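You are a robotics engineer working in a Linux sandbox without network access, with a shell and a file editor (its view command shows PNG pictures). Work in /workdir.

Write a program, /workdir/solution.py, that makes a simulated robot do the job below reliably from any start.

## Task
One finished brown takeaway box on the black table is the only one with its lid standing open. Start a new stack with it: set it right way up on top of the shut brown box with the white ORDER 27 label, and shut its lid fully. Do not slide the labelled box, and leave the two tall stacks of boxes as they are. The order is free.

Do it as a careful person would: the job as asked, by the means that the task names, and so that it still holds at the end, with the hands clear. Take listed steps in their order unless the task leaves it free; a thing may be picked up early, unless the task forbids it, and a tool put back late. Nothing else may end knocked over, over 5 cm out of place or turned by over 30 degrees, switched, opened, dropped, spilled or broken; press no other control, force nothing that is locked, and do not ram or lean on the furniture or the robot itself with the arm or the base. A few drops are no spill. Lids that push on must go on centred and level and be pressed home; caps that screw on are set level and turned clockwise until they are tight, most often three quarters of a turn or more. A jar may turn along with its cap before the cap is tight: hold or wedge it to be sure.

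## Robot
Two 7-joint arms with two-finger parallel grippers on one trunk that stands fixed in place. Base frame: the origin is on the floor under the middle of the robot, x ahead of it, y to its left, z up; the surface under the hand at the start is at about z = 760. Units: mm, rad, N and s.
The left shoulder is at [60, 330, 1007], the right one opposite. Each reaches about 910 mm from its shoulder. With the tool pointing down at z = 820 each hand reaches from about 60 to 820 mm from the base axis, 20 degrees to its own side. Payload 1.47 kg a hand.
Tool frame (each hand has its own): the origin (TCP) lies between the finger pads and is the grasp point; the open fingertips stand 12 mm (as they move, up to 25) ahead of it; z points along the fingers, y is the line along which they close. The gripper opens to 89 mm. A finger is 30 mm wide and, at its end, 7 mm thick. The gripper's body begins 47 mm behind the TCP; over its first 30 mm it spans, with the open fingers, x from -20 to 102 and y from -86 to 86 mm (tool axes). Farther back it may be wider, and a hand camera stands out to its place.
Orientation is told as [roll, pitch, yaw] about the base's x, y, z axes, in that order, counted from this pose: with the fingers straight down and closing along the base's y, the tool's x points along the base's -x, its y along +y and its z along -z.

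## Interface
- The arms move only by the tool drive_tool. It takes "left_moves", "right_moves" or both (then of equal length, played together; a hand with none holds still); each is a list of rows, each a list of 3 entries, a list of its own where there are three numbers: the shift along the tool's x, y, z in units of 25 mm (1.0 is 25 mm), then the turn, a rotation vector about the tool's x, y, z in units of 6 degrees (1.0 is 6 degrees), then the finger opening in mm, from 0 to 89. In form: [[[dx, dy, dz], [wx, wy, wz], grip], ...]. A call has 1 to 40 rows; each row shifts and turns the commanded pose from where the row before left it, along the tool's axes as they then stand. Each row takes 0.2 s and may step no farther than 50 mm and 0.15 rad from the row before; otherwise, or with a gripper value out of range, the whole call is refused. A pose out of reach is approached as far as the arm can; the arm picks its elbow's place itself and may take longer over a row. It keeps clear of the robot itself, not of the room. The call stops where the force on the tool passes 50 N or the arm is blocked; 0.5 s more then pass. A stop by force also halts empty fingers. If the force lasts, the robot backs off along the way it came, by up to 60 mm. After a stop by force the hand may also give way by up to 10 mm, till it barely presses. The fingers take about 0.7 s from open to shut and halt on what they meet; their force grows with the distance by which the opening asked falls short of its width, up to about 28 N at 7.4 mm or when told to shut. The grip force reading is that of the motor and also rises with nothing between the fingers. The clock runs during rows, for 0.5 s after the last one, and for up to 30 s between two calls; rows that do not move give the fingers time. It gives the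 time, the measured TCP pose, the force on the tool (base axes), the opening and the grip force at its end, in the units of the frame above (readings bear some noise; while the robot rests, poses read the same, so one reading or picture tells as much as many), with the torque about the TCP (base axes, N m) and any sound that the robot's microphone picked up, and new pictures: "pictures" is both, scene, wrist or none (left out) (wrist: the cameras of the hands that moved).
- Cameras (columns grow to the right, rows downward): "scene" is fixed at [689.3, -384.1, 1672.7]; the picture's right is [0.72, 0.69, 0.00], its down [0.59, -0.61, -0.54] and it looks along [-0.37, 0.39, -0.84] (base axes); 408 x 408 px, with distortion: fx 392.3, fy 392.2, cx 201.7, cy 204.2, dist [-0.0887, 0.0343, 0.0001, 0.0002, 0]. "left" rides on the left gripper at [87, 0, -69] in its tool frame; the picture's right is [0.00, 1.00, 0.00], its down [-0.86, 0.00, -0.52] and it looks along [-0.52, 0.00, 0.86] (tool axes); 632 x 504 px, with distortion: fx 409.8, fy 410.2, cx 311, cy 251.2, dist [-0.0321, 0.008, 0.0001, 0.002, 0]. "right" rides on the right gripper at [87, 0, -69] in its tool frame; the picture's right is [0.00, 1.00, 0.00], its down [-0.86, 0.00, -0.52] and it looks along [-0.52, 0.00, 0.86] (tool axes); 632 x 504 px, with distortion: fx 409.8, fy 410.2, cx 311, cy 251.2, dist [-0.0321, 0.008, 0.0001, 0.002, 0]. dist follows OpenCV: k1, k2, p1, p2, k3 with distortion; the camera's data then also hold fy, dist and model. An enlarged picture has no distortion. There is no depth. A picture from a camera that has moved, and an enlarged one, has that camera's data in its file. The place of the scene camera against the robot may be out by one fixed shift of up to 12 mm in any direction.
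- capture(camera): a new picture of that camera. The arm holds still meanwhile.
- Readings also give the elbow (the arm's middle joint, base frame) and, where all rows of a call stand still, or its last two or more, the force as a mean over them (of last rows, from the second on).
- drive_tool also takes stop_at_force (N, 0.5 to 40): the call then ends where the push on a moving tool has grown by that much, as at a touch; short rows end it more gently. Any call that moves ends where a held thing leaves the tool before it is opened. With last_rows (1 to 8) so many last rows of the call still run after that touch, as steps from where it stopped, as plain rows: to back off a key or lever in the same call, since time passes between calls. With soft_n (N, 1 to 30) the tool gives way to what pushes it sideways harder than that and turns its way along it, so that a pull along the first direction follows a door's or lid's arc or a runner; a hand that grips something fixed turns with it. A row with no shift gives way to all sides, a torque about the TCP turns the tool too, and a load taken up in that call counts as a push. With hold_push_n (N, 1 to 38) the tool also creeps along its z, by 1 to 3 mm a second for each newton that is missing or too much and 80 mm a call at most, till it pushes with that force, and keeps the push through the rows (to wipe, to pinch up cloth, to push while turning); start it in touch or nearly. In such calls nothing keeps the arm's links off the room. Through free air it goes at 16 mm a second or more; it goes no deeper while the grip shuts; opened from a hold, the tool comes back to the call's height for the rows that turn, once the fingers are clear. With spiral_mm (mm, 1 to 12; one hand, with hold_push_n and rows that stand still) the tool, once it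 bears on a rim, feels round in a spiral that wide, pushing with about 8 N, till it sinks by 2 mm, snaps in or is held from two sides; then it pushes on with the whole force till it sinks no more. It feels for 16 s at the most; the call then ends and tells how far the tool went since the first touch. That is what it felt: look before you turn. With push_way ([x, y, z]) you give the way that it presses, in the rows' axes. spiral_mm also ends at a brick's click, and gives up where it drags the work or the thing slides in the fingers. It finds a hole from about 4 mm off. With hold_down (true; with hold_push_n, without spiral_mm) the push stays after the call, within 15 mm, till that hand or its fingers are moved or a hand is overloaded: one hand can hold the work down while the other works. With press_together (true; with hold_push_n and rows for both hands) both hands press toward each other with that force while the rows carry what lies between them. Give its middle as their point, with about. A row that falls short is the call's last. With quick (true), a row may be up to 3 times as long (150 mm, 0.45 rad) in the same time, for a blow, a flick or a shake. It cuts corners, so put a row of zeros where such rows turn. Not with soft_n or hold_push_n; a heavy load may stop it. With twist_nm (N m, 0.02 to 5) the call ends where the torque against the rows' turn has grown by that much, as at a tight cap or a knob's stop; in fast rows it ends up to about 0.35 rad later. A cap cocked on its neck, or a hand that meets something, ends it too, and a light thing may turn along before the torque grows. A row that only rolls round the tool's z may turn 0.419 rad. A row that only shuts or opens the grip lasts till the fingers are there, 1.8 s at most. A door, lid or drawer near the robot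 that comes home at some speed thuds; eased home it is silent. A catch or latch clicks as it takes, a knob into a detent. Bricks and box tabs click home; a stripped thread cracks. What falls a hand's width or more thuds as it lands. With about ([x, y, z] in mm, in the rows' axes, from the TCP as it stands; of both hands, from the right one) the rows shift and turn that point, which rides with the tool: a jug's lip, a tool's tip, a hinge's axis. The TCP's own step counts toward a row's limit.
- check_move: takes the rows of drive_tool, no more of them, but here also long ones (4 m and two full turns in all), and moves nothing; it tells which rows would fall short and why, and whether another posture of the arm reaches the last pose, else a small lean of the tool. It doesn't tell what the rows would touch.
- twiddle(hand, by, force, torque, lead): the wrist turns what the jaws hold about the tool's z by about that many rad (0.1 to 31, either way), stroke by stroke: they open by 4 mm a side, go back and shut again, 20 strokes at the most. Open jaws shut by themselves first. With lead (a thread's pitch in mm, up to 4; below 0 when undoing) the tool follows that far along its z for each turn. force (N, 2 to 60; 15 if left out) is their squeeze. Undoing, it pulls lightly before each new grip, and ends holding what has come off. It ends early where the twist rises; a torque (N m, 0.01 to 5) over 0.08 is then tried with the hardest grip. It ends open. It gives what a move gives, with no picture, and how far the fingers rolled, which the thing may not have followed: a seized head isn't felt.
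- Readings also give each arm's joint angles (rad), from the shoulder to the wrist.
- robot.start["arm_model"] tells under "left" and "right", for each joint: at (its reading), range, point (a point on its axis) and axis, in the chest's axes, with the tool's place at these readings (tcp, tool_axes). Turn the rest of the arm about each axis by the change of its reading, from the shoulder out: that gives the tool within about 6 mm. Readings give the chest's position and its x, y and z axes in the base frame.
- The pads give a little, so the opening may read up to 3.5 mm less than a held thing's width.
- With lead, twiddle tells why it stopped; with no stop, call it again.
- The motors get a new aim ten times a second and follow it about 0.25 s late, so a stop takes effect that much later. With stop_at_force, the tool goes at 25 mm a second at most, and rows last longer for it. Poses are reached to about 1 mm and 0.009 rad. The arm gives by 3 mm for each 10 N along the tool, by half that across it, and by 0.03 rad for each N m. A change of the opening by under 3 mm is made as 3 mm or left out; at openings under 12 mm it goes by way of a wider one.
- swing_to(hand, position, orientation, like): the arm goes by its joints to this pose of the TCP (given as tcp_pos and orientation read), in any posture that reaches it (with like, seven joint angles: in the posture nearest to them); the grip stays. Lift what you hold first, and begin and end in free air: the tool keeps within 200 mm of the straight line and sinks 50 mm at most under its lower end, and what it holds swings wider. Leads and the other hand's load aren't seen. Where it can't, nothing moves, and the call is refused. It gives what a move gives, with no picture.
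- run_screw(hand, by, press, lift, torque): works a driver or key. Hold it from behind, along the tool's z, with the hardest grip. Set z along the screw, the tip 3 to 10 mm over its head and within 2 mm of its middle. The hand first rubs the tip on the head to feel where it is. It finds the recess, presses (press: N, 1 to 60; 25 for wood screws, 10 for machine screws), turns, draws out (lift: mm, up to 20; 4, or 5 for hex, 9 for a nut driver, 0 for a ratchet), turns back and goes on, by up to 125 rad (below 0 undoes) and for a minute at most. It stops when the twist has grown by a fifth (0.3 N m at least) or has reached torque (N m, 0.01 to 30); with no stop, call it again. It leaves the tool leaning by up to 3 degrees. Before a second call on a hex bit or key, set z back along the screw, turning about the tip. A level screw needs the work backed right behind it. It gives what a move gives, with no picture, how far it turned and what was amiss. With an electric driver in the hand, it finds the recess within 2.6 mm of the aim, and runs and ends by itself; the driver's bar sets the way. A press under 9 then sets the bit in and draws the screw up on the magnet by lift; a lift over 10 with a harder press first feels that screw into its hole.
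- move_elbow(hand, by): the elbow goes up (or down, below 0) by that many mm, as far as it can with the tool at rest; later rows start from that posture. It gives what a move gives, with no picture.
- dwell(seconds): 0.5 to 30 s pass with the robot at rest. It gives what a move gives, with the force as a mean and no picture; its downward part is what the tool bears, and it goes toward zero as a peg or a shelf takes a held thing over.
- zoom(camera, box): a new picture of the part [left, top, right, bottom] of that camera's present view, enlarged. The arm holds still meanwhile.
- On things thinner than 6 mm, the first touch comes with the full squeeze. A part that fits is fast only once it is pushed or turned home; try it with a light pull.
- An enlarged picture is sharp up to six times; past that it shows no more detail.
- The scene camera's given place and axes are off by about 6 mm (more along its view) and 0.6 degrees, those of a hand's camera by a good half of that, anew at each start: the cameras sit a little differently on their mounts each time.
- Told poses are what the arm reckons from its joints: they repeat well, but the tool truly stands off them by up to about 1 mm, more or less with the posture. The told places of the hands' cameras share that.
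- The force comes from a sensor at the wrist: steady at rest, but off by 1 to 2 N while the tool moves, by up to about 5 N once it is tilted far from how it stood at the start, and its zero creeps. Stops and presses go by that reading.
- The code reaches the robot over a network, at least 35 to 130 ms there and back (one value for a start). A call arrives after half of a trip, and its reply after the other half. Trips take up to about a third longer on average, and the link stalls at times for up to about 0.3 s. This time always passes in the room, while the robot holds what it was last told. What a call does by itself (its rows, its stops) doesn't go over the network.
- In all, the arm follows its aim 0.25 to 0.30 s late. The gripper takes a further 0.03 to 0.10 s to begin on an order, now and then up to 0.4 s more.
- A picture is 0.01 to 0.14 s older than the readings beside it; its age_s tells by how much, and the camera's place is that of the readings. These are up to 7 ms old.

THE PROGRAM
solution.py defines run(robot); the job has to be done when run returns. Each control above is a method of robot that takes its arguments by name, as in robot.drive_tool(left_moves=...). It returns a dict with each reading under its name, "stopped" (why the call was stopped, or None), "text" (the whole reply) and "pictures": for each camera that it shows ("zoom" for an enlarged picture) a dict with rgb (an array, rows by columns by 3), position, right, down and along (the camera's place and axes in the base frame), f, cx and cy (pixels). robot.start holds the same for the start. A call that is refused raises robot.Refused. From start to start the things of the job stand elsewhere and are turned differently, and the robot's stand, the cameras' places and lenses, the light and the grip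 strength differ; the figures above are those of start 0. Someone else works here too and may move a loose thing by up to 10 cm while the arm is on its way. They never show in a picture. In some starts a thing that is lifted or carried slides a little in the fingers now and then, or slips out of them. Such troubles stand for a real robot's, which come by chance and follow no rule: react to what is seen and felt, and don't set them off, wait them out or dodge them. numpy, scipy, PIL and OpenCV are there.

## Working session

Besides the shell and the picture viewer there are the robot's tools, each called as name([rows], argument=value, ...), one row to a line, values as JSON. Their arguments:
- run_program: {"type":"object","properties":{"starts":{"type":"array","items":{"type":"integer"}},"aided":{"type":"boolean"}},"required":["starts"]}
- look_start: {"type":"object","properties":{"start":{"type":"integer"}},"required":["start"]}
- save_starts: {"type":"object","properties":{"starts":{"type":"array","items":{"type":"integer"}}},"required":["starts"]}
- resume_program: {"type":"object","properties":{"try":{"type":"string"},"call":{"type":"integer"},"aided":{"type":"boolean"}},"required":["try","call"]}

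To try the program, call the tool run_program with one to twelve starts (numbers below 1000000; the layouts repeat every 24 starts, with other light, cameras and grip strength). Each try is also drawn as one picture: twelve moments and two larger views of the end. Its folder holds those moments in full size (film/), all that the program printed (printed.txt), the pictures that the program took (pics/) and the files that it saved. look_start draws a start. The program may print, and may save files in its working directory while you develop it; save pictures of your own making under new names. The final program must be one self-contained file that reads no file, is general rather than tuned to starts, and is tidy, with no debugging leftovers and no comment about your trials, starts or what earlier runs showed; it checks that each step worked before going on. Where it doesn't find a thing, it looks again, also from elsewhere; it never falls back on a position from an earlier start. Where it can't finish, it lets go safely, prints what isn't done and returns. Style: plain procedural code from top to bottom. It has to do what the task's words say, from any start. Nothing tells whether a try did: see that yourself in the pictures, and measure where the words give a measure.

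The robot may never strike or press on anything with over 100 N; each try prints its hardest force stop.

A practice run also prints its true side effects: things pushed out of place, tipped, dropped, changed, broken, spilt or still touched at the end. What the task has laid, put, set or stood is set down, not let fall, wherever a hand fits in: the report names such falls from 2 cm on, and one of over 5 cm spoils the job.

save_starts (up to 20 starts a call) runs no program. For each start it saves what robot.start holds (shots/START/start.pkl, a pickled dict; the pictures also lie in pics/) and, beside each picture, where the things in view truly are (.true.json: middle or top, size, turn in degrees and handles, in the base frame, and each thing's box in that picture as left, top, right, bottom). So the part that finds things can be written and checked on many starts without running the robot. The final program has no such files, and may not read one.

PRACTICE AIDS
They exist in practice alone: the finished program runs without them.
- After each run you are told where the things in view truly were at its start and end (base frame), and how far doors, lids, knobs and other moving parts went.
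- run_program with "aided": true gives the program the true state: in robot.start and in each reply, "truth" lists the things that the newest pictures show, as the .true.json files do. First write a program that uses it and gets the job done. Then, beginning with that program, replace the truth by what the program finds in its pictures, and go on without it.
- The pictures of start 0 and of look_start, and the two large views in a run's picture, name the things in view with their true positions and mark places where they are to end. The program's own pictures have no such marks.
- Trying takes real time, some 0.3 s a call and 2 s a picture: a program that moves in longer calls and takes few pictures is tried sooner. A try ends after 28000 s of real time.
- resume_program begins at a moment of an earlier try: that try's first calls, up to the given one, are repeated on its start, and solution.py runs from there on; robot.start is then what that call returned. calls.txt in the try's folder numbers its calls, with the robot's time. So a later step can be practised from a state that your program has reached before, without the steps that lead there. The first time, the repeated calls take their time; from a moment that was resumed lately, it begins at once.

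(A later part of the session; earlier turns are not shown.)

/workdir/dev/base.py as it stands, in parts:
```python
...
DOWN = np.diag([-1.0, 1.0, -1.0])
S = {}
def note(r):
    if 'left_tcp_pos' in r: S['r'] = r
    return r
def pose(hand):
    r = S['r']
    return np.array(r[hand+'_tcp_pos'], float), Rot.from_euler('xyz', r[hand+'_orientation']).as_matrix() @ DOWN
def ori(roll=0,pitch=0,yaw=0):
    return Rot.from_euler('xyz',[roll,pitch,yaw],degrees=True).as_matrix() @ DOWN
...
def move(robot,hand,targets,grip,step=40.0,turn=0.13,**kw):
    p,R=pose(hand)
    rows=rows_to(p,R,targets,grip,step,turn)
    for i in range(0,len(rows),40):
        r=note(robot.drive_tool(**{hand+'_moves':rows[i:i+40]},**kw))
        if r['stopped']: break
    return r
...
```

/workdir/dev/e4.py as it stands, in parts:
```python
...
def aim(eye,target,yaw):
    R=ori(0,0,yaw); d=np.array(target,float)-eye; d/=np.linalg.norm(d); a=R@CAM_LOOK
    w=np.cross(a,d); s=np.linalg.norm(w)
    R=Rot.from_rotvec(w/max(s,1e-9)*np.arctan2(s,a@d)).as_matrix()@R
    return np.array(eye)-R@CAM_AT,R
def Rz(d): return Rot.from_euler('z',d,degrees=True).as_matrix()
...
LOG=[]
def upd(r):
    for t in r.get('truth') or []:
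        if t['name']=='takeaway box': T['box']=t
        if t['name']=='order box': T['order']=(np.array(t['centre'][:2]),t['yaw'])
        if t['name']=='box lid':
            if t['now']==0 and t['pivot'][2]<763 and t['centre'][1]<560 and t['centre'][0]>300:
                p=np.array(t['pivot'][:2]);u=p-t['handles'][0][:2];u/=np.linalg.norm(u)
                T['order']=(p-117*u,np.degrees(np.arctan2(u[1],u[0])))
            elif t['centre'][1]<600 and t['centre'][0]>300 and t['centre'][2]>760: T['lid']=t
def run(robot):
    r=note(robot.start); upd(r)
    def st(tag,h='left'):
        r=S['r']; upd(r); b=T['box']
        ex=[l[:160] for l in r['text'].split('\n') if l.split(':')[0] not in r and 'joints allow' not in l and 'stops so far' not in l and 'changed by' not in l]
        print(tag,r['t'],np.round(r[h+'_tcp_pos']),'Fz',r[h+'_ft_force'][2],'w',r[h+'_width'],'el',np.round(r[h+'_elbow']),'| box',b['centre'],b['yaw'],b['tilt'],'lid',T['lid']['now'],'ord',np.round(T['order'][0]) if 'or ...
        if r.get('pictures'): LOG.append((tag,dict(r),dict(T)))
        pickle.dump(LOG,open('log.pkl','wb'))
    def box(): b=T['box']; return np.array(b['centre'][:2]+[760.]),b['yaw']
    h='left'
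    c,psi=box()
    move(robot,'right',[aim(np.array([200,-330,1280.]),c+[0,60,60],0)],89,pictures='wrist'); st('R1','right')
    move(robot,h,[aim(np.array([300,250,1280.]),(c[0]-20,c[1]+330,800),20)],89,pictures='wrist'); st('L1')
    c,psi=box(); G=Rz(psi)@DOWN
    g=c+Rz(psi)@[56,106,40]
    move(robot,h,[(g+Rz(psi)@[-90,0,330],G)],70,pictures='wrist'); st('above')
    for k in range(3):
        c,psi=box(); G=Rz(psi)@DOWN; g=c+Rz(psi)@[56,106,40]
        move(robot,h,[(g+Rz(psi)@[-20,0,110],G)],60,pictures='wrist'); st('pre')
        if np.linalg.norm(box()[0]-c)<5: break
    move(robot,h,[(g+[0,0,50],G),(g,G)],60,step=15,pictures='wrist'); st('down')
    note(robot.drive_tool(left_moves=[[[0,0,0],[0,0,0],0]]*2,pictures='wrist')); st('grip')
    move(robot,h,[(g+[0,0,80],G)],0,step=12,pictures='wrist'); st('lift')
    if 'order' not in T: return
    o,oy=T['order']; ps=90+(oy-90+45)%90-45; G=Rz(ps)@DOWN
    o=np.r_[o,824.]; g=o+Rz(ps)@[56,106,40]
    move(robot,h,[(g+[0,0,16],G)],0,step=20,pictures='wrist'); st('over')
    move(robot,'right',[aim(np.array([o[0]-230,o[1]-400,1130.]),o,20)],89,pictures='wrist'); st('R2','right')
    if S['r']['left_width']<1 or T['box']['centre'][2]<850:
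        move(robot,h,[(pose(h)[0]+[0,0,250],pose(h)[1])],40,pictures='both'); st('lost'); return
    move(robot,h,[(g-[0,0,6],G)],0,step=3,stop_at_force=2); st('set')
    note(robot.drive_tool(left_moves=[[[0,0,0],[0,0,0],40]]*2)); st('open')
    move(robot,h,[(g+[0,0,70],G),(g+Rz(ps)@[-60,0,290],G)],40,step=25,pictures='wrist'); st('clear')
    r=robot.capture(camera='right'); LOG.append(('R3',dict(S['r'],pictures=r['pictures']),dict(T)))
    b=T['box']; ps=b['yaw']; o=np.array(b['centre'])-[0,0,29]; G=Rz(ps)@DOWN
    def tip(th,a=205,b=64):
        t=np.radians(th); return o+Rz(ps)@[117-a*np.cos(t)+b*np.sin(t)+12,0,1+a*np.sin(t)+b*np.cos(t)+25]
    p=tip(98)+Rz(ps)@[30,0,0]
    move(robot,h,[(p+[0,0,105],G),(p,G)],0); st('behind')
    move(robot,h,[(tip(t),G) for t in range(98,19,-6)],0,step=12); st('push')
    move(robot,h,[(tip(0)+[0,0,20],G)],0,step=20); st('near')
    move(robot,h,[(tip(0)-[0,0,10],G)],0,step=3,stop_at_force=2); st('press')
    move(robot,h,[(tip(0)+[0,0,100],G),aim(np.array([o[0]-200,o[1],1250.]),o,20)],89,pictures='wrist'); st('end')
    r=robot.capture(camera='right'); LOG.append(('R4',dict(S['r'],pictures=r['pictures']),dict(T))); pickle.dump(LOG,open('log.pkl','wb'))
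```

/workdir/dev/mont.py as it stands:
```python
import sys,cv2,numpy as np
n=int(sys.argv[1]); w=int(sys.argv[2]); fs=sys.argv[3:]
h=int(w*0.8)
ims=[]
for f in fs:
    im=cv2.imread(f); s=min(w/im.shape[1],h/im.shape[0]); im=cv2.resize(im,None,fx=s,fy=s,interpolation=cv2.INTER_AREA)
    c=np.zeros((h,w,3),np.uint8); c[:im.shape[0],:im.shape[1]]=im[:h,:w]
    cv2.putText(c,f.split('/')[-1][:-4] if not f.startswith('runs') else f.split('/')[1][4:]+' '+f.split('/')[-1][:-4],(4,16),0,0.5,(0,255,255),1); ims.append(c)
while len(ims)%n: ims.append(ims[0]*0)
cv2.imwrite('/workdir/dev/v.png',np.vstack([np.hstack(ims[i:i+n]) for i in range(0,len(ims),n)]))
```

```bash
cd /workdir; ls runs/007_start12/film runs/007_start12/pics | grep png | tr '\n' ' '; python3 dev/mont.py 3 560 runs/007_start12/pics/00{3,4,5}_left.png runs/007_start12/film/0[123]_*.png runs/007_start2/pics/00{5,6,7}_left.png; python3 - <<'E'
import pickle
for s in (12,2):
  L=pickle.load(open(f'runs/007_start{s}/log.pkl','rb'))
  for tag,r,T in L[2:7]:
    print(tag,r['left_joint angles'],r['left_ft_force'],r['left_moment'],r['left_gripper_force'],r['stopped'],[l for l in r['text'].split('\n') if l.split(':')[0] not in r])
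E
```

```text
00_0s.png 01_6s.png 02_12s.png 03_12s.png 04_17s.png 05_25s.png 06_30s.png 07_38s.png 08_45s.png 09_45s.png 10_51s.png 11_51s.png 000_left.png 000_right.png 000_scene.png 001_right.png 002_left.png 003_left.png 005_left.png 006_left.png 008_left.png 010_left.png 011_left.png 013_right.png 017_left.png 018_right.png 025_left.png 027_right.png above [0.771, 0.784, 0.234, 0.375, -0.159, 1.885, -1.066] [-0.2, 0.0, -0.2] [0.01, -0.02, 0.0] 0.1 None []
pre [0.805, 0.925, 0.112, 0.824, -0.093, 1.395, -0.684] [0.0, -0.4, 0.0] [0.06, 0.01, -0.01] 0.1 None []
down [0.771, 0.901, 0.117, 1.136, -0.105, 1.072, -0.681] [0.0, 0.6, 3.0] [0.01, -0.01, 0.02] 0.7 None []
grip [0.77, 0.906, 0.115, 1.138, -0.105, 1.08, -0.684] [2.5, -2.4, 16.7] [0.09, 0.06, -0.03] 17.9 None []
lift [0.764, 0.859, 0.124, 1.075, -0.096, 1.239, -0.684] [0.1, 0.1, -0.4] [-0.02, 0.01, 0.0] 18.2 None []
above [0.878, 0.408, 0.028, 1.028, -0.009, 1.707, -0.665] [0.1, 0.2, 0.1] [-0.01, 0.03, -0.01] 0.0 None []
pre [0.866, 0.209, -0.058, 1.953, 0.01, 0.979, -0.766] [-0.2, -0.4, 0.5] [0.07, -0.03, 0.0] 0.0 None []
down [0.833, 0.351, -0.044, 2.114, 0.019, 0.679, -0.794] [-0.2, -0.3, 0.2] [0.04, -0.02, 0.0] 0.0 None []
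grip [0.829, 0.353, -0.042, 2.108, 0.023, 0.688, -0.799] [-0.3, -0.2, -0.3] [0.06, -0.05, 0.03] 24.2 None []
lift [0.817, 0.204, -0.033, 2.049, 0.01, 0.888, -0.794] [-0.1, -0.2, -0.1] [0.04, -0.01, 0.0] 22.9 stopped in row 7 (left hand): the held thing left the tool; the commanded pose is now the measured one [][ WARN:0@0.041] global loadsave.cpp:275 findDecoder imread_('runs/007_start12/pics/004_left.png'): can't open/read file: check file path/integrity
Traceback (most recent call last):
  File "/workdir/dev/mont.py", line 6, in <module>
    im=cv2.imread(f); s=min(w/im.shape[1],h/im.shape[0]); im=cv2.resize(im,None,fx=s,fy=s,interpolation=cv2.INTER_AREA)
                              ^^^^^^^^
AttributeError: 'NoneType' object has no attribute 'shape'
```

View /workdir/dev/v.png

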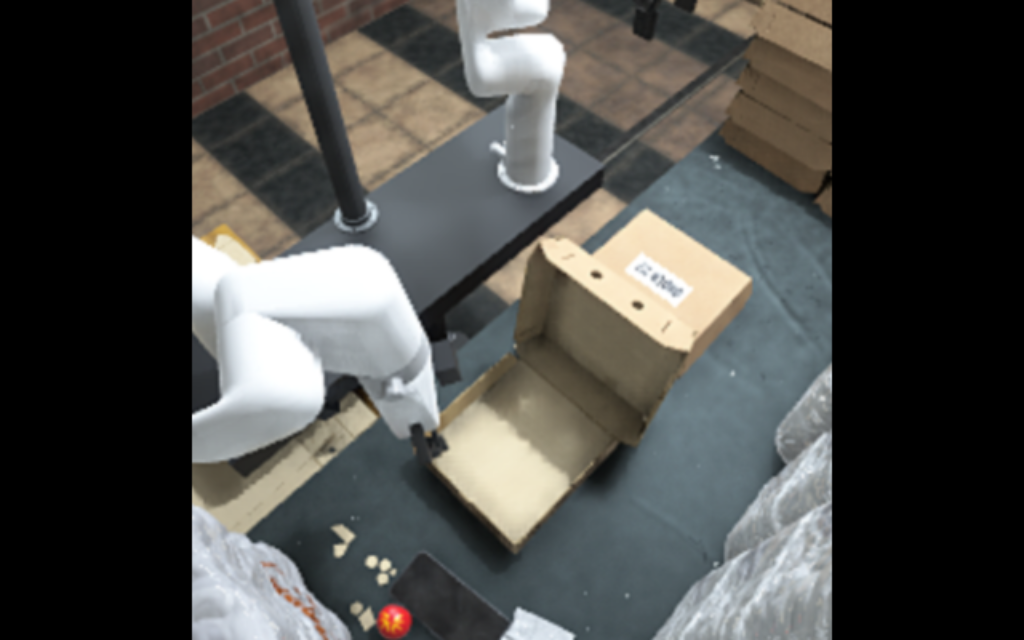

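```bash
cd /workdir; python3 dev/mont.py 3 560 runs/007_start12/pics/00{5,6}_left.png runs/007_start12/film/0[24]_*.png runs/007_start2/pics/0{03,05,08,10}_left.png runs/007_start10/pics/013_right.png || rm dev/v.png
```

```text
[ WARN:0@0.098] global loadsave.cpp:275 findDecoder imread_('runs/007_start2/pics/008_left.png'): can't open/read file: check file path/integrity
Traceback (most recent call last):
  File "/workdir/dev/mont.py", line 6, in <module>
    im=cv2.imread(f); s=min(w/im.shape[1],h/im.shape[0]); im=cv2.resize(im,None,fx=s,fy=s,interpolation=cv2.INTER_AREA)
                              ^^^^^^^^
AttributeError: 'NoneType' object has no attribute 'shape'
```

View /workdir/dev/v.png

```text
The path /workdir/dev/v.png does not exist. Please provide a valid path.
```

```bash
cd /workdir; cat > dev/dump.py <<'E'
import sys,pickle,cv2,os
os.makedirs('/tmp/p',exist_ok=True)
for d in sys.argv[1:]:
    for tag,r,T in pickle.load(open(d+'/log.pkl','rb')):
        for c,p in r['pictures'].items():
            cv2.imwrite(f"/tmp/p/{d.split('start')[1]}_{tag}_{c[0]}.png",p['rgb'][...,::-1])
E
python3 dev/dump.py runs/007_*; python3 dev/mont.py 3 560 /tmp/p/12_{pre,down}_l.png runs/007_start12/film/02_*.png /tmp/p/2_{above,pre,grip,lift}_l.png /tmp/p/10_{R2_r,over_l}.png
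```

```text
(no output)
```

View /workdir/dev/v.png

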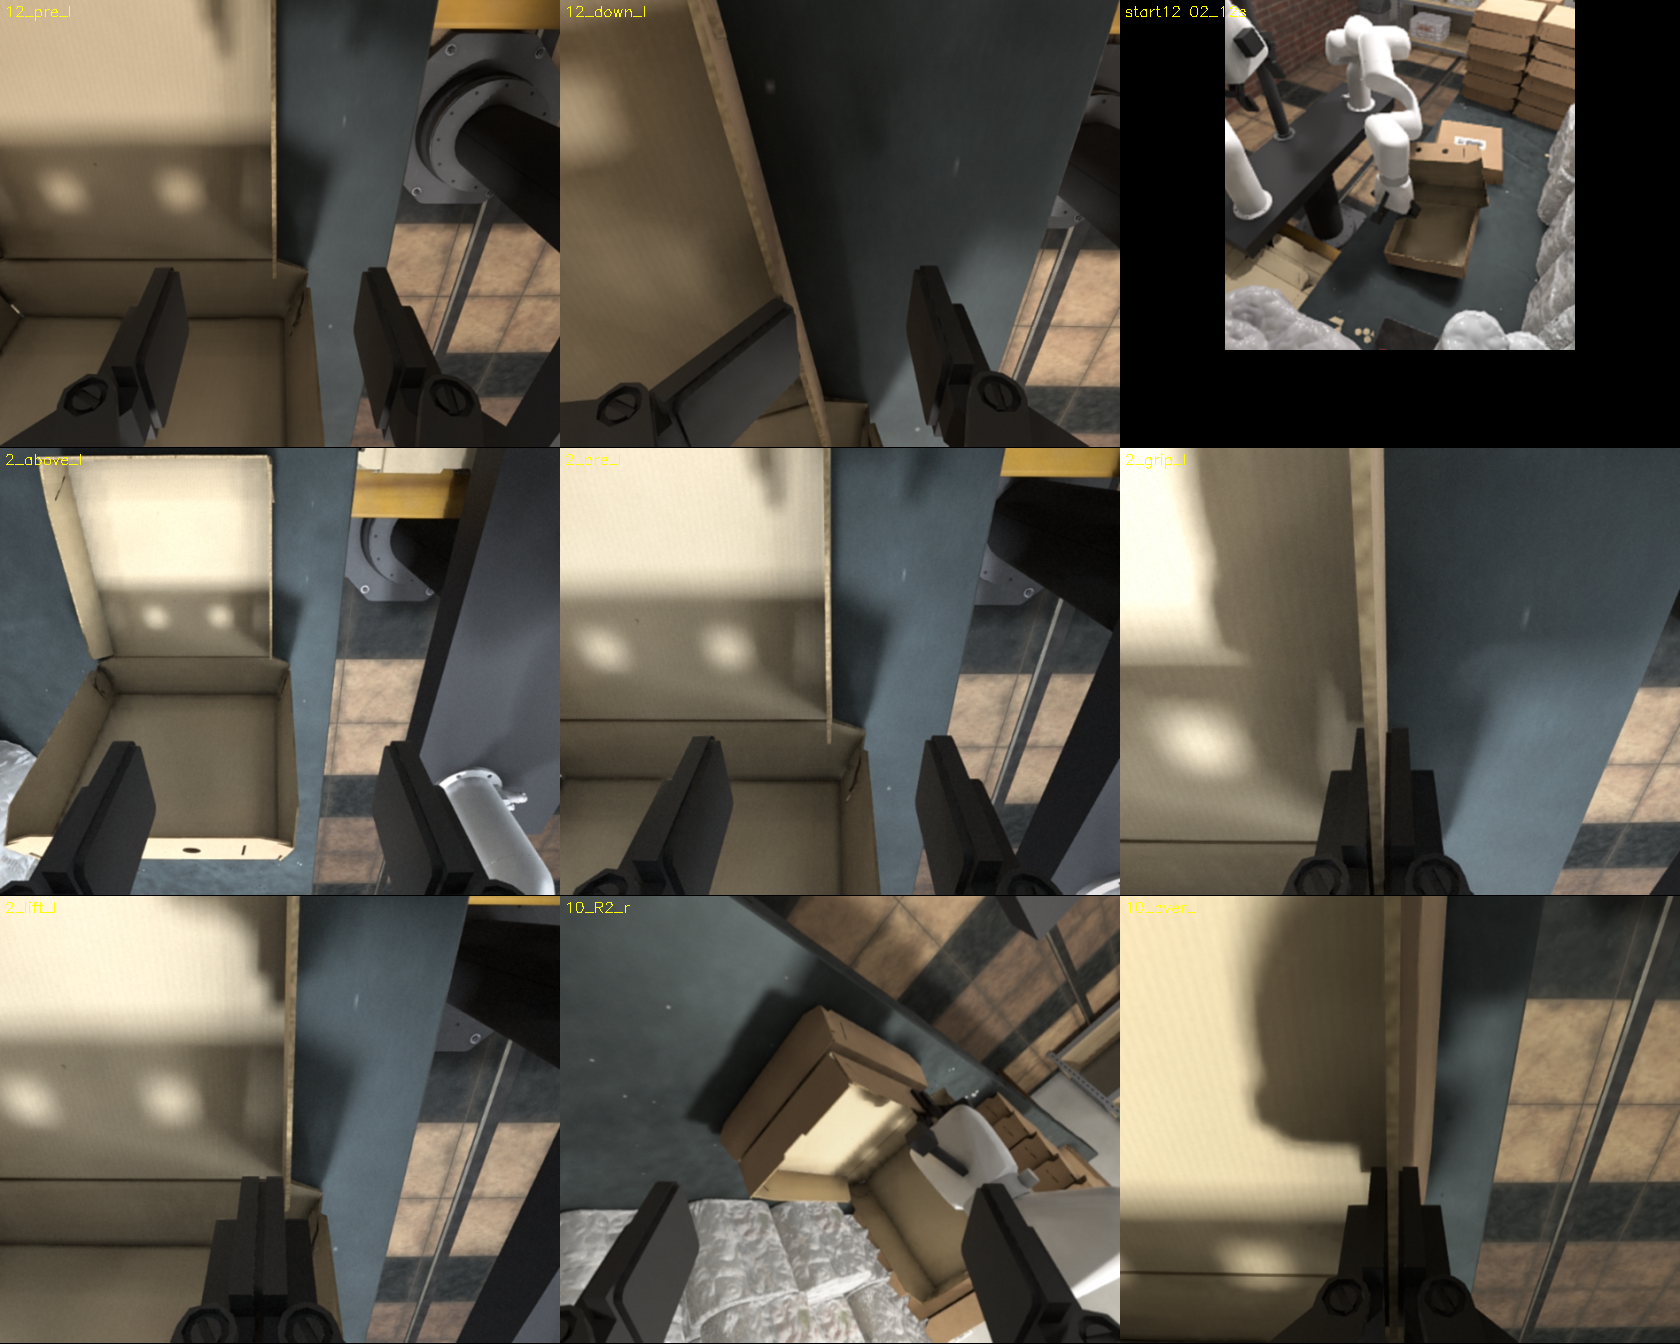

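```bash
cd /workdir; python3 - <<'E'
s=open('dev/e4.py').read()
head=s[:s.index("def run(robot)")]
head=head.replace("if t['name']=='takeaway box': T['box']=t","if t['name']=='takeaway box' and t['centre'][1]<600: T['box']=t")
body='''
def run(robot):
    r=note(robot.start); upd(r); out=open('log.txt','w')
    def st(tag,h='right',other=None):
        r=S['r']; upd(r); b=T['box']
        if other:
            c=robot.capture(camera=other); upd(c); r=dict(r,pictures={**r.get('pictures',{}),**c['pictures']})
        ex=[l[:160] for l in r['text'].split('\\n') if l.split(':')[0] not in r and 'joints allow' not in l and 'stops so far' not in l and 'changed by' not in l]
        print(tag,r['t'],np.round(r[h+'_tcp_pos']),'w',r[h+'_width'],'el',np.round(r[h+'_elbow']),'| box',b['centre'],b['yaw'],b['tilt'],'lid',T['lid']['now'],'ord',np.round(T['order'][0]) if 'order' in T else None,r['stopped'] or '',ex or '',file=out,flush=True)
        if r.get('pictures'): LOG.append((tag,dict(r),dict(T)))
        pickle.dump(LOG,open('log.pkl','wb'))
    def box(): b=T['box']; return np.array(b['centre'][:2]+[760.]),b['yaw']
    h='right'
    c,psi=box()
    move(robot,'left',[aim(np.array([250,300,1280.]),(c[0]-20,c[1]+280,800),0)],89,pictures='wrist'); st('L1','left')
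    GR=ori(0,0,0); GR=Rot.from_euler('y',-30,degrees=True).as_matrix()@ori(0,0,180)
    for k in range(3):
        c,psi=box(); G=Rz(psi)@GR; g=c+Rz(psi)@[56,106,40]
        move(robot,h,[(g+Rz(psi)@[-70,-40,290],G)] if k else [(g+Rz(psi)@[-70,-40,330],Rz(psi+90)@GR),(g+Rz(psi)@[-70,-40,290],G)],70,pictures='wrist'); st('above')
        move(robot,h,[(g+Rz(psi)@[-30,0,110],G)],60,pictures='wrist'); st('pre',other='left')
        if np.linalg.norm(box()[0]-c)>5: continue
        move(robot,h,[(g+Rz(psi)@[-15,0,55],G)],60,pictures='wrist'); st('pre2')
        if np.linalg.norm(box()[0]-c)>5: continue
        move(robot,h,[(g,G)],60,step=5,stop_at_force=3,pictures='wrist'); st('down',other='left')
        if np.linalg.norm(box()[0]-c)>5:
            move(robot,h,[(g+[0,0,100],G)],60); continue
        note(robot.drive_tool(right_moves=[[[0,0,0],[0,0,0],0]]*2,pictures='wrist')); st('grip')
        r=move(robot,h,[(g+[0,0,90],G)],0,step=12,pictures='wrist'); st('lift',other='left')
        if r['right_width']>1: break
    else: return
    if 'order' not in T: return
    o,oy=T['order']; ps=90+(oy-90+45)%90-45; G=Rz(ps)@GR
    o=np.r_[o,824.]; g=o+Rz(ps)@[56,106,40]
    move(robot,'left',[aim(np.array([o[0]-300,o[1]+130,1200.]),o+[0,-30,30],0)],89,pictures='wrist'); st('L2','left')
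    r=move(robot,h,[(g+[0,0,26],G)],0,step=20,pictures='wrist'); st('over',other='left')
    if r['right_width']<1 or T['box']['centre'][2]<850:
        move(robot,h,[(pose(h)[0]+[0,-50,250],pose(h)[1])],40,pictures='wrist'); st('lost',other='left'); return
    move(robot,h,[(g-[0,0,6],G)],0,step=3,stop_at_force=2); st('set')
    note(robot.drive_tool(right_moves=[[[0,0,0],[0,0,0],40]]*2)); st('open')
    move(robot,h,[(g+Rz(ps)@[-20,0,70],G),aim(np.array([o[0]-130,o[1]-250,1230.]),o+[0,50,80],-90)],70,step=25,pictures='wrist'); st('clear',other='left')
    b=T['box']; ps=b['yaw']; o=np.array(b['centre'])-[0,0,29]; G=Rz(ps)@DOWN
    def tip(th,a=205,b=64):
        t=np.radians(th); return o+Rz(ps)@[117-a*np.cos(t)+b*np.sin(t)+12,0,1+a*np.sin(t)+b*np.cos(t)+25]
    p=tip(98)+Rz(ps)@[30,0,0]; h='left'
    move(robot,'right',[aim(np.array([o[0]-130,o[1]-380,1150.]),o+[0,50,60],10)],89,pictures='wrist'); st('R2')
    move(robot,h,[(pose(h)[0]+[0,0,50],pose(h)[1]),(p+[0,0,105],G),(p,G)],0); st('behind',h)
    move(robot,h,[(tip(t),G) for t in range(98,19,-6)],0,step=12); st('push',h)
    move(robot,h,[(tip(0)+[0,0,20],G)],0,step=20); st('near',h)
    move(robot,h,[(tip(0)-[0,0,10],G)],0,step=3,stop_at_force=2); st('press',h)
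    move(robot,h,[(tip(0)+[0,0,100],G),aim(np.array([o[0]-250,o[1]+80,1230.]),o,0)],89,pictures='wrist'); st('end',h,other='right')
'''
open('dev/e5.py','w').write(head+body)
E
cat dev/base.py dev/e5.py > solution.py
```

```text
(no output)
```

run_program(starts=[12,10,20,17], aided=true)

```text
start 12: the program ran to its end; ended at 60 s after 28 calls; force stops 0; side effects: none; picture: runs/008_start12/film.png
truly, at the start (base frame, mm): takeaway box middle [620.0, -230.0, 789.0], turned 90.0 degrees; order box middle [610.0, 209.0, 789.0], turned -75.0 degrees; box lid middle [620.0, -50.0, 874.0], turned to 98.0 degrees (shut 0.0, open 98.0)
truly, at the end (base frame, mm): takeaway box middle [610.0, 209.0, 853.0], turned 105.0 degrees; box lid middle [611.0, 205.0, 872.0], turned to -0.0 degrees (shut 0.0, open 98.0); box lid middle [609.0, 213.0, 808.0], turned to -0.0 degrees (shut 0.0, open 98.0); purple toilet roll pack middle [981.0, -66.0, 1045.0], turned -89.0 degrees
truly, parts that move: box lid turns from 0 (shut) to 98 (open) degrees: 98 at the start, 98 to 98 on the way, 98 at the end; tray right corner tab turns from 90 (shut) to 0 (open) degrees: -0.1 at the start, -0.1 to -0.1 on the way, -0.1 at the end; tray right corner tab turns from 90 (shut) to 0 (open) degrees: -0 at the start, -0 to -0 on the way, -0 at the end; tray right corner tab turns from 90 (shut) to 0 (open) degrees: -0 at the start, -0 to -0 on the way, -0 at the end; tray right corner tab turns from 90 (shut) to 0 (open) degrees: 0.3 at the start, 0.3 to 0.3 on the way, 0.3 at the end; tray right corner tab turns from 90 (shut) to 0 (open) degrees: 0.3 at the start, 0.3 to 0.3 on the way, 0.3 at the end; tray right corner tab turns from 90 (shut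) to 0 (open) degrees: -0 at the start, -0 to -0 on the way, -0 at the end; tray right corner tab turns from 90 (shut) to 0 (open) degrees: 0.3 at the start, 0.3 to 0.3 on the way, 0.3 at the end

start 10: the program ran to its end; ended at 55 s after 24 calls; force stops 0; side effects: none; picture: runs/008_start10/film.png
truly, at the start (base frame, mm): takeaway box middle [570.0, -81.0, 789.0], turned 90.0 degrees; box lid middle [570.0, 100.0, 874.0], turned to 98.0 degrees (shut 0.0, open 98.0)
truly, at the end (base frame, mm): takeaway box middle [549.0, 280.0, 853.0], turned 90.0 degrees; box lid middle [549.0, 276.0, 872.0], turned to -0.0 degrees (shut 0.0, open 98.0); box lid middle [550.0, 284.0, 808.0], turned to -0.0 degrees (shut 0.0, open 98.0)
truly, parts that move: box lid turns from 0 (shut) to 98 (open) degrees: 98 at the start, 98 to 98 on the way, 98 at the end; box lid turns from 0 (shut) to 98 (open) degrees: 98 at the start, 98 to 98 on the way, 98 at the end; box lid turns from 0 (shut) to 98 (open) degrees: -0 at the start, -0 to -0 on the way, -0 at the end; tray right corner tab turns from 90 (shut) to 0 (open) degrees: -0.1 at the start, -0.1 to -0.1 on the way, -0.1 at the end; tray right corner tab turns from 90 (shut) to 0 (open) degrees: -0 at the start, -0 to -0 on the way, -0 at the end; tray right corner tab turns from 90 (shut) to 0 (open) degrees: -0 at the start, -0 to -0 on the way, -0 at the end; tray right corner tab turns from 90 (shut) to 0 (open) degrees: 0.3 at the start, 0.3 to 0.3 on the way, 0.3 at the end; tray right corner tab turns from 90 (shut) to 0 (open) degrees: 0.3 at the start, 0.3 to 0.3 on the way, 0.3 at the end

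start 20: the program ran to its end; ended at 59 s after 28 calls; force stops 0; side effects: none; picture: runs/008_start20/film.png
truly, at the start (base frame, mm): takeaway box middle [470.0, -81.0, 789.0], turned 90.0 degrees; box lid middle [470.0, 100.0, 874.0], turned to 98.0 degrees (shut 0.0, open 98.0); box lid middle [450.0, 284.0, 808.0], turned to -0.0 degrees (shut 0.0, open 98.0); sleeve of 6 oz foam cups middle [659.0, -378.0, 975.0], turned -90.0 degrees
truly, at the end (base frame, mm): takeaway box middle [451.0, 281.0, 853.0], turned 90.0 degrees; box lid middle [451.0, 277.0, 872.0], turned to -0.0 degrees (shut 0.0, open 98.0); box lid middle [450.0, 284.0, 808.0], turned to -0.0 degrees (shut 0.0, open 98.0)
truly, parts that move: box lid turns from 0 (shut) to 98 (open) degrees: 98 at the start, 98 to 98 on the way, 98 at the end; box lid turns from 0 (shut) to 98 (open) degrees: -0 at the start, -0 to -0 on the way, -0 at the end; tray right corner tab turns from 90 (shut) to 0 (open) degrees: -0.1 at the start, -0.1 to -0.1 on the way, -0.1 at the end; tray right corner tab turns from 90 (shut) to 0 (open) degrees: -0 at the start, -0 to -0 on the way, -0 at the end; tray right corner tab turns from 90 (shut) to 0 (open) degrees: -0 at the start, -0 to -0 on the way, -0 at the end; tray right corner tab turns from 90 (shut) to 0 (open) degrees: 0.3 at the start, 0.3 to 0.3 on the way, 0.3 at the end; tray right corner tab turns from 90 (shut) to 0 (open) degrees: 0.3 at the start, 0.3 to 0.3 on the way, 0.3 at the end; tray right corner tab turns from 90 (shut) to 0 (open) degrees: -0 at the start, -0 to -0 on the way, -0 at the end

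start 17: the program ran to its end; ended at 51 s after 24 calls; force stops 0; side effects: none; picture: runs/008_start17/film.png
truly, at the start (base frame, mm): takeaway box middle [570.0, -81.0, 789.0], turned 90.0 degrees; order box middle [505.0, 286.0, 789.0], turned 164.0 degrees; box lid middle [570.0, 100.0, 874.0], turned to 98.0 degrees (shut 0.0, open 98.0); box lid middle [508.0, 285.0, 808.0], turned to -0.0 degrees (shut 0.0, open 98.0)
truly, at the end (base frame, mm): takeaway box middle [503.0, 284.0, 853.0], turned 74.0 degrees; order box middle [505.0, 286.0, 789.0], turned 164.0 degrees; box lid middle [502.0, 280.0, 872.0], turned to -0.0 degrees (shut 0.0, open 98.0); box lid middle [508.0, 285.0, 808.0], turned to -0.0 degrees (shut 0.0, open 98.0)
truly, parts that move: box lid turns from 0 (shut) to 98 (open) degrees: 98 at the start, 98 to 98 on the way, 98 at the end; box lid turns from 0 (shut) to 98 (open) degrees: -0 at the start, -0 to -0 on the way, -0 at the end; tray right corner tab turns from 90 (shut) to 0 (open) degrees: -0.1 at the start, -0.1 to -0.1 on the way, -0.1 at the end; tray right corner tab turns from 90 (shut) to 0 (open) degrees: -0 at the start, -0 to -0 on the way, -0 at the end; tray right corner tab turns from 90 (shut) to 0 (open) degrees: -0 at the start, -0 to -0 on the way, -0 at the end; tray right corner tab turns from 90 (shut) to 0 (open) degrees: 0.3 at the start, 0.3 to 0.3 on the way, 0.3 at the end; tray right corner tab turns from 90 (shut) to 0 (open) degrees: 0.3 at the start, 0.3 to 0.3 on the way, 0.3 at the end; tray right corner tab turns from 90 (shut) to 0 (open) degrees: -0 at the start, -0 to -0 on the way, -0 at the end
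```

```bash
cd /workdir; for d in runs/008_*; do echo $d; cut -c1-260 $d/log.txt | sed 's/\.0//g'; done
```

```text
runs/008_start10
L1 1.6 [ 337.  282. 1214.] w 88.7 el [  -2.  473. 1261.] | box [570, -81, 789] 90 0 lid 98 ord None  
above 3.7 [ 494.  -98. 1134.] w 69.9 el [ 284. -239. 1181.] | box [570, -81, 789] 90 0 lid 98 ord None  
pre 7.1 [464. -56. 910.] w 60 el [ 111. -304. 1299.] | box [570, -81, 789] 90 0 lid 98 ord [550. 280.]  
pre2 8.3 [464. -40. 855.] w 60 el [ 141. -277. 1289.] | box [570, -81, 789] 90 0 lid 98 ord [550. 280.]  
down 11.4 [464. -25. 799.] w 60 el [ 170. -245. 1270.] | box [570, -81, 789] 90 0 lid 98 ord [550. 280.]  
grip 13.1 [464. -25. 800.] w 2 el [ 170. -245. 1270.] | box [570, -81, 789] 90 0 lid 98 ord [550. 280.]  
lift 15.4 [464. -26. 890.] w 2 el [ 126. -285. 1294.] | box [570, -81, 879] 90 0 lid 98 ord [550. 280.]  
L2 17 [ 344.  377. 1151.] w 88.7 el [ -34.  562. 1168.] | box [570, -81, 879] 90 0 lid 98 ord [550. 280.]  
over 21.5 [445. 337. 892.] w 2 el [ 185. -107. 1159.] | box [551, 281, 881] 90 0 lid 98 ord [550. 280.]  
set 24.8 [443. 336. 864.] w 2 el [ 188. -103. 1151.] | box [549, 280, 853] 90 0 lid 98 ord [550. 280.] stopped in row 12 (right hand): the force on the tool changed by as much as was asked; the commanded pose now lies on the row's line, as far alon
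open 26.3 [443. 336. 864.] w 40 el [ 189. -104. 1151.] | box [549, 280, 853] 90 0 lid 98 ord [550. 280.]  
clear 30.2 [ 457.   69. 1133.] w 69.9 el [  64. -331. 1305.] | box [549, 280, 853] 90 0 lid 98 ord [550. 280.]  
R2 36 [ 476.  -10. 1120.] w 88.7 el [ 254. -473. 1182.] | box [549, 280, 853] 90 0 lid 98 ord [550. 280.]  
behind 40.5 [ 549.  530. 1044.] w 0 el [ 130.  451. 1270.] | box [549, 280, 853] 90 0 lid 98 ord [550. 280.]  
push 47 [549. 240. 979.] w 0 el [ 155.  388. 1283.] | box [549, 280, 853] 90 0 lid -0 ord [550. 280.]  
near 48.3 [548. 203. 934.] w 0 el [ 178.  390. 1274.] | box [549, 280, 853] 90 0 lid -0 ord [550. 280.]  
press 51 [550. 204. 913.] w 0 el [ 187.  396. 1268.] | box [549, 280, 853] 90 0 lid -0 ord [550. 280.] stopped in row 10 (left hand): the force on the tool changed by as much as was asked; the commanded pose now lies on the row's line, as far alo
end 55.1 [ 386.  343. 1164.] w 88.4 el [  65.  553. 1204.] | box [549, 280, 853] 90 0 lid -0 ord [550. 280.]  
runs/008_start12
L1 2.3 [ 338.  259. 1225.] w 88.8 el [ -43.  421. 1271.] | box [620, -230, 789] 90 0 lid 98 ord [610. 209.]  
above 4.8 [ 533. -245. 1134.] w 70 el [ 295. -294. 1186.] | box [620, -230, 789] 90 0 lid 98 ord [610. 209.]  
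pre 8 [ 513. -205.  910.] w 60 el [ 130. -318. 1296.] | box [620, -230, 789] 90 0 lid 98 ord [610. 209.]  
pre2 9.1 [ 514. -188.  854.] w 60 el [ 159. -301. 1286.] | box [683, -208, 789] 105 0 lid 98 ord [610. 209.]  
above 11.1 [ 622. -239. 1091.] w 70 el [ 237. -311. 1245.] | box [683, -208, 789] 105 0 lid 98 ord [610. 209.]  
pre 12.7 [ 574. -210.  910.] w 60 el [ 206. -293. 1264.] | box [683, -208, 789] 105 0 lid 98 ord [610. 209.]  
pre2 13.8 [ 570. -196.  854.] w 60 el [ 222. -284. 1252.] | box [683, -208, 789] 105 0 lid 98 ord [610. 209.]  
down 16.8 [ 566. -181.  800.] w 60 el [ 242. -274. 1236.] | box [683, -208, 789] 105 0 lid 98 ord [610. 209.]  
grip 18.4 [ 565. -181.  799.] w 2 el [ 241. -274. 1236.] | box [682, -208, 789] 105 0 lid 98 ord [610. 209.]  
lift 20.6 [ 566. -181.  890.] w 2 el [ 206. -286. 1263.] | box [683, -207, 879] 105 0 lid 98 ord [610. 210.]  
L2 22.6 [ 403.  307. 1150.] w 88.8 el [ -23.  478. 1251.] | box [684, -207, 879] 105 1 lid 98 ord [610. 210.]  
over 27.6 [495. 237. 889.] w 2 el [ 212. -148. 1187.] | box [611, 211, 878] 105 0 lid 98 ord [610. 210.]  
set 30.4 [493. 235. 864.] w 2 el [ 216. -145. 1181.] | box [610, 209, 854] 105 0 lid 98 ord [610. 210.] stopped in row 10 (right hand): the force on the tool changed by as much as was asked; the commanded pose now lies on the row's line, as far alo
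open 31.8 [493. 235. 864.] w 40 el [ 216. -145. 1181.] | box [610, 209, 853] 105 0 lid 98 ord [610. 210.]  
clear 35.4 [ 5.180e+02 -100e+00  1.133e+03] w 70 el [  90. -325. 1303.] | box [610, 209, 853] 105 0 lid 98 ord [610. 210.]  
R2 41 [ 538.  -80. 1119.] w 88.8 el [ 266. -482. 1159.] | box [610, 209, 853] 105 0 lid 98 ord [610. 210.]  
behind 45.9 [ 545.  451. 1044.] w 0 el [ 137.  323. 1295.] | box [610, 209, 853] 105 0 lid 98 ord [610. 210.]  
push 52.3 [621. 168. 981.] w 0 el [ 199.  222. 1247.] | box [610, 209, 853] 105 0 lid -0 ord [610. 210.]  
near 53.5 [630. 136. 935.] w 0 el [ 210.  201. 1229.] | box [610, 209, 853] 105 0 lid -0 ord [610. 210.]  
press 56 [629. 135. 913.] w 0 el [ 212.  198. 1226.] | box [610, 209, 853] 105 0 lid -0 ord [610. 210.] stopped in row 10 (left hand): the force on the tool changed by as much as was asked; the commanded pose now lies on the row's line, as far al
end 60.2 [ 447.  271. 1162.] w 88.5 el [  51.  412. 1293.] | box [610, 209, 853] 105 0 lid -0 ord [610. 210.]  
runs/008_start17
L1 2 [ 337.  281. 1214.] w 88.7 el [ -11.  459. 1266.] | box [570, -81, 789] 90 0 lid 98 ord [504. 285.]  
above 3.7 [ 493.  -99. 1137.] w 70 el [ 286. -239. 1178.] | box [570, -81, 789] 90 0 lid 98 ord [504. 285.]  
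pre 7 [463. -56. 910.] w 59.9 el [ 110. -301. 1299.] | box [570, -81, 789] 90 0 lid 98 ord [504. 285.]  
pre2 8.1 [464. -40. 854.] w 59.9 el [ 130. -255. 1286.] | box [570, -81, 789] 90 0 lid 98 ord [504. 285.]  
down 11.1 [464. -24. 801.] w 59.9 el [ 150. -212. 1265.] | box [570, -81, 789] 90 0 lid 98 ord [504. 285.]  
grip 12.6 [464. -24. 800.] w 2 el [ 150. -212. 1265.] | box [569, -81, 789] 90 0 lid 98 ord [504. 285.]  
lift 14.8 [464. -26. 889.] w 2 el [ 120. -272. 1293.] | box [569, -82, 877] 90 0 lid 98 ord [504. 285.]  
L2 17.1 [ 298.  383. 1151.] w 88.7 el [ -60.  566. 1143.] | box [569, -81, 877] 90 0 lid 98 ord [504. 285.]  
over 21.7 [420. 369. 891.] w 2 el [ 129.  -72. 1138.] | box [504, 285, 875] 73 2 lid 98 ord [504. 285.]  
set 24 [419. 369. 872.] w 2 el [ 127.  -67. 1130.] | box [503, 285, 857] 74 2 lid 98 ord [504. 285.] stopped in row 8 (right hand): the force on the tool changed by as much as was asked; the commanded pose now lies on the row's line, as far along
open 25.4 [419. 369. 872.] w 40 el [ 128.  -67. 1129.] | box [503, 284, 853] 74 0 lid 98 ord [504. 285.]  
clear 29.6 [ 412.   72. 1132.] w 70 el [  71. -393. 1298.] | box [503, 284, 853] 74 0 lid 98 ord [504. 285.]  
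R2 33.3 [ 431.   -5. 1120.] w 88.7 el [ 182. -460. 1245.] | box [503, 284, 853] 74 0 lid 98 ord [504. 285.]  
behind 37.3 [ 572.  525. 1044.] w 0 el [ 151.  481. 1247.] | box [503, 284, 853] 74 0 lid 98 ord [504. 285.]  
push 43.7 [492. 244. 980.] w 0 el [ 102.  403. 1293.] | box [503, 284, 853] 74 0 lid -0 ord [504. 285.]  
near 44.9 [482. 212. 935.] w 0 el [ 110.  379. 1296.] | box [503, 284, 853] 74 0 lid -0 ord [504. 285.]  
press 47.5 [482. 209. 913.] w 0 el [ 113.  360. 1298.] | box [503, 284, 853] 74 0 lid -0 ord [504. 285.] stopped in row 10 (left hand): the force on the tool changed by as much as was asked; the commanded pose now lies on the row's line, as far alo
end 50.9 [ 340.  349. 1162.] w 88.7 el [  48.  573. 1178.] | box [503, 284, 853] 74 0 lid -0 ord [504. 285.]  
runs/008_start20
L1 1.4 [ 325.  280. 1201.] w 88.9 el [  13.  463. 1269.] | box [470, -81, 789] 90 0 lid 98 ord [450. 280.]  
above 5.6 [ 404.  -95. 1091.] w 70 el [  27. -413. 1291.] | box [470, -81, 789] 90 0 lid 98 ord [450. 280.]  
pre 7.3 [365. -55. 909.] w 59.8 el [  60. -380. 1300.] | box [470, -81, 789] 90 0 lid 98 ord [450. 280.]  
pre2 8.4 [364. -40. 855.] w 59.8 el [  89. -330. 1303.] | box [414, -80, 789] 78 0 lid 98 ord [450. 280.]  
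above 10.3 [ 346.  -80. 1089.] w 70 el [ -25. -443. 1269.] | box [414, -80, 789] 78 0 lid 98 ord [450. 280.]  
pre 12.8 [314. -31. 912.] w 59.8 el [  33. -404. 1294.] | box [414, -80, 789] 78 0 lid 98 ord [450. 280.]  
pre2 14.1 [319. -18. 855.] w 59.8 el [  81. -351. 1303.] | box [414, -80, 789] 78 0 lid 98 ord [450. 280.]  
down 18.1 [322.  -4. 799.] w 59.8 el [  92. -263. 1295.] | box [414, -80, 789] 78 0 lid 98 ord [450. 280.]  
grip 19.9 [322.  -4. 799.] w 2.1 el [  92. -263. 1295.] | box [415, -80, 789] 78 0 lid 98 ord [450. 280.]  
lift 22.3 [322.  -3. 890.] w 2.1 el [  69. -371. 1302.] | box [415, -80, 880] 78 0 lid 98 ord [450. 280.]  
L2 24.1 [ 244.  377. 1150.] w 88.9 el [ -88.  565. 1114.] | box [415, -80, 880] 78 0 lid 98 ord [450. 280.]  
over 28.1 [345. 336. 890.] w 2.1 el [ 115. -111. 1201.] | box [451, 280, 880] 90 0 lid 98 ord [450. 280.]  
set 31.2 [344. 336. 863.] w 2.1 el [ 121. -105. 1192.] | box [451, 281, 853] 90 0 lid 98 ord [450. 280.] stopped in row 11 (right hand): the force on the tool changed by as much as was asked; the commanded pose now lies on the row's line, as far alon
open 32.8 [344. 336. 863.] w 39.9 el [ 121. -105. 1192.] | box [451, 281, 853] 90 0 lid 98 ord [450. 280.]  
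clear 36.8 [ 356.   67. 1131.] w 70 el [  50. -430. 1287.] | box [451, 281, 853] 90 0 lid 98 ord [450. 280.]  
R2 40.7 [ 379.   -9. 1120.] w 88.9 el [ 138. -474. 1256.] | box [451, 281, 853] 90 0 lid 98 ord [450. 280.]  
behind 45.1 [ 451.  533. 1044.] w 0 el [  41.  415. 1292.] | box [451, 281, 853] 90 0 lid 98 ord [450. 280.]  
push 51.6 [450. 239. 979.] w 0 el [  56.  381. 1300.] | box [451, 281, 853] 90 0 lid -0 ord [450. 280.]  
near 52.9 [451. 205. 934.] w 0 el [  76.  356. 1303.] | box [451, 281, 853] 90 0 lid -0 ord [450. 280.]  
press 55.3 [452. 204. 913.] w 0 el [  82.  348. 1303.] | box [451, 281, 853] 90 0 lid -0 ord [450. 280.] stopped in row 9 (left hand): the force on the tool changed by as much as was asked; the commanded pose now lies on the row's line, as far alon
end 59.1 [ 287.  344. 1162.] w 88.9 el [ -22.  554. 1185.] | box [451, 281, 853] 90 0 lid -0 ord [450. 280.]  
```

```bash
cd /workdir; python3 - <<'E'
import pickle
L=pickle.load(open('runs/008_start10/log.pkl','rb'))
for tag,r,T in L:
    print(tag,r['right_joint angles'],r['left_joint angles'],[l for l in r['text'].split('\n') if l.split(':')[0] not in r or 'reach' in l])
E
python3 dev/dump.py runs/008_*; python3 dev/mont.py 4 470 /tmp/p/20_{L1_l,above_r,pre_r,pre_l,pre2_r,down_r,lift_r,lift_l,over_r,over_l,clear_r,clear_l,R2_r,end_l,end_r}.png /tmp/p/17_over_l.png
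```

```text
L1 [1.045, -0.344, -0.361, 1.7, -0.122, 1.765, -2.461] [1.0, -0.7, -0.49, 1.827, -0.201, 1.855, -2.704] []
above [0.442, 0.775, -0.26, 0.408, 0.424, 2.421, -2.677] [1.002, -0.698, -0.496, 1.826, -0.195, 1.855, -2.704] ['right hand out of reach, approached as far as the arm can: row 5 (row 5: the arm is stretched; short by 11.0 mm and 0.035 rad)']
pre [0.688, 0.017, -0.244, 2.288, 0.744, 0.742, -1.663] [1.002, -0.7, -0.496, 1.826, -0.195, 1.855, -2.704] []
pre2 [0.693, 0.155, -0.201, 2.286, 0.902, 0.642, -1.796] [1.002, -0.7, -0.494, 1.826, -0.195, 1.855, -2.704] []
down [0.73, 0.311, -0.185, 2.251, 1.087, 0.559, -1.95] [1.002, -0.7, -0.496, 1.826, -0.195, 1.855, -2.704] []
grip [0.73, 0.311, -0.185, 2.251, 1.087, 0.56, -1.948] [1.002, -0.7, -0.496, 1.826, -0.195, 1.855, -2.704] []
lift [0.745, 0.098, -0.232, 2.258, 0.81, 0.675, -1.67] [1.002, -0.7, -0.496, 1.826, -0.195, 1.855, -2.704] []
L2 [0.745, 0.098, -0.232, 2.258, 0.81, 0.675, -1.67] [1.056, -1.136, -0.656, 2.096, -0.44, 1.735, -2.815] []
over [1.094, 0.86, -0.168, 1.164, 0.595, 0.745, -0.923] [1.054, -1.134, -0.653, 2.096, -0.44, 1.735, -2.815] []
clear [0.621, -0.168, -0.059, 2.182, 1.576, 0.813, -2.283] [1.054, -1.134, -0.654, 2.096, -0.44, 1.735, -2.815] []
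R2 [2.295, -0.983, -1.295, 1.747, -0.36, 1.216, -2.847] [1.054, -1.134, -0.654, 2.096, -0.44, 1.735, -2.815] []
end [2.295, -0.981, -1.295, 1.747, -0.358, 1.216, -2.843] [1.431, -0.97, -0.759, 1.859, -0.548, 1.911, -2.559] []
```

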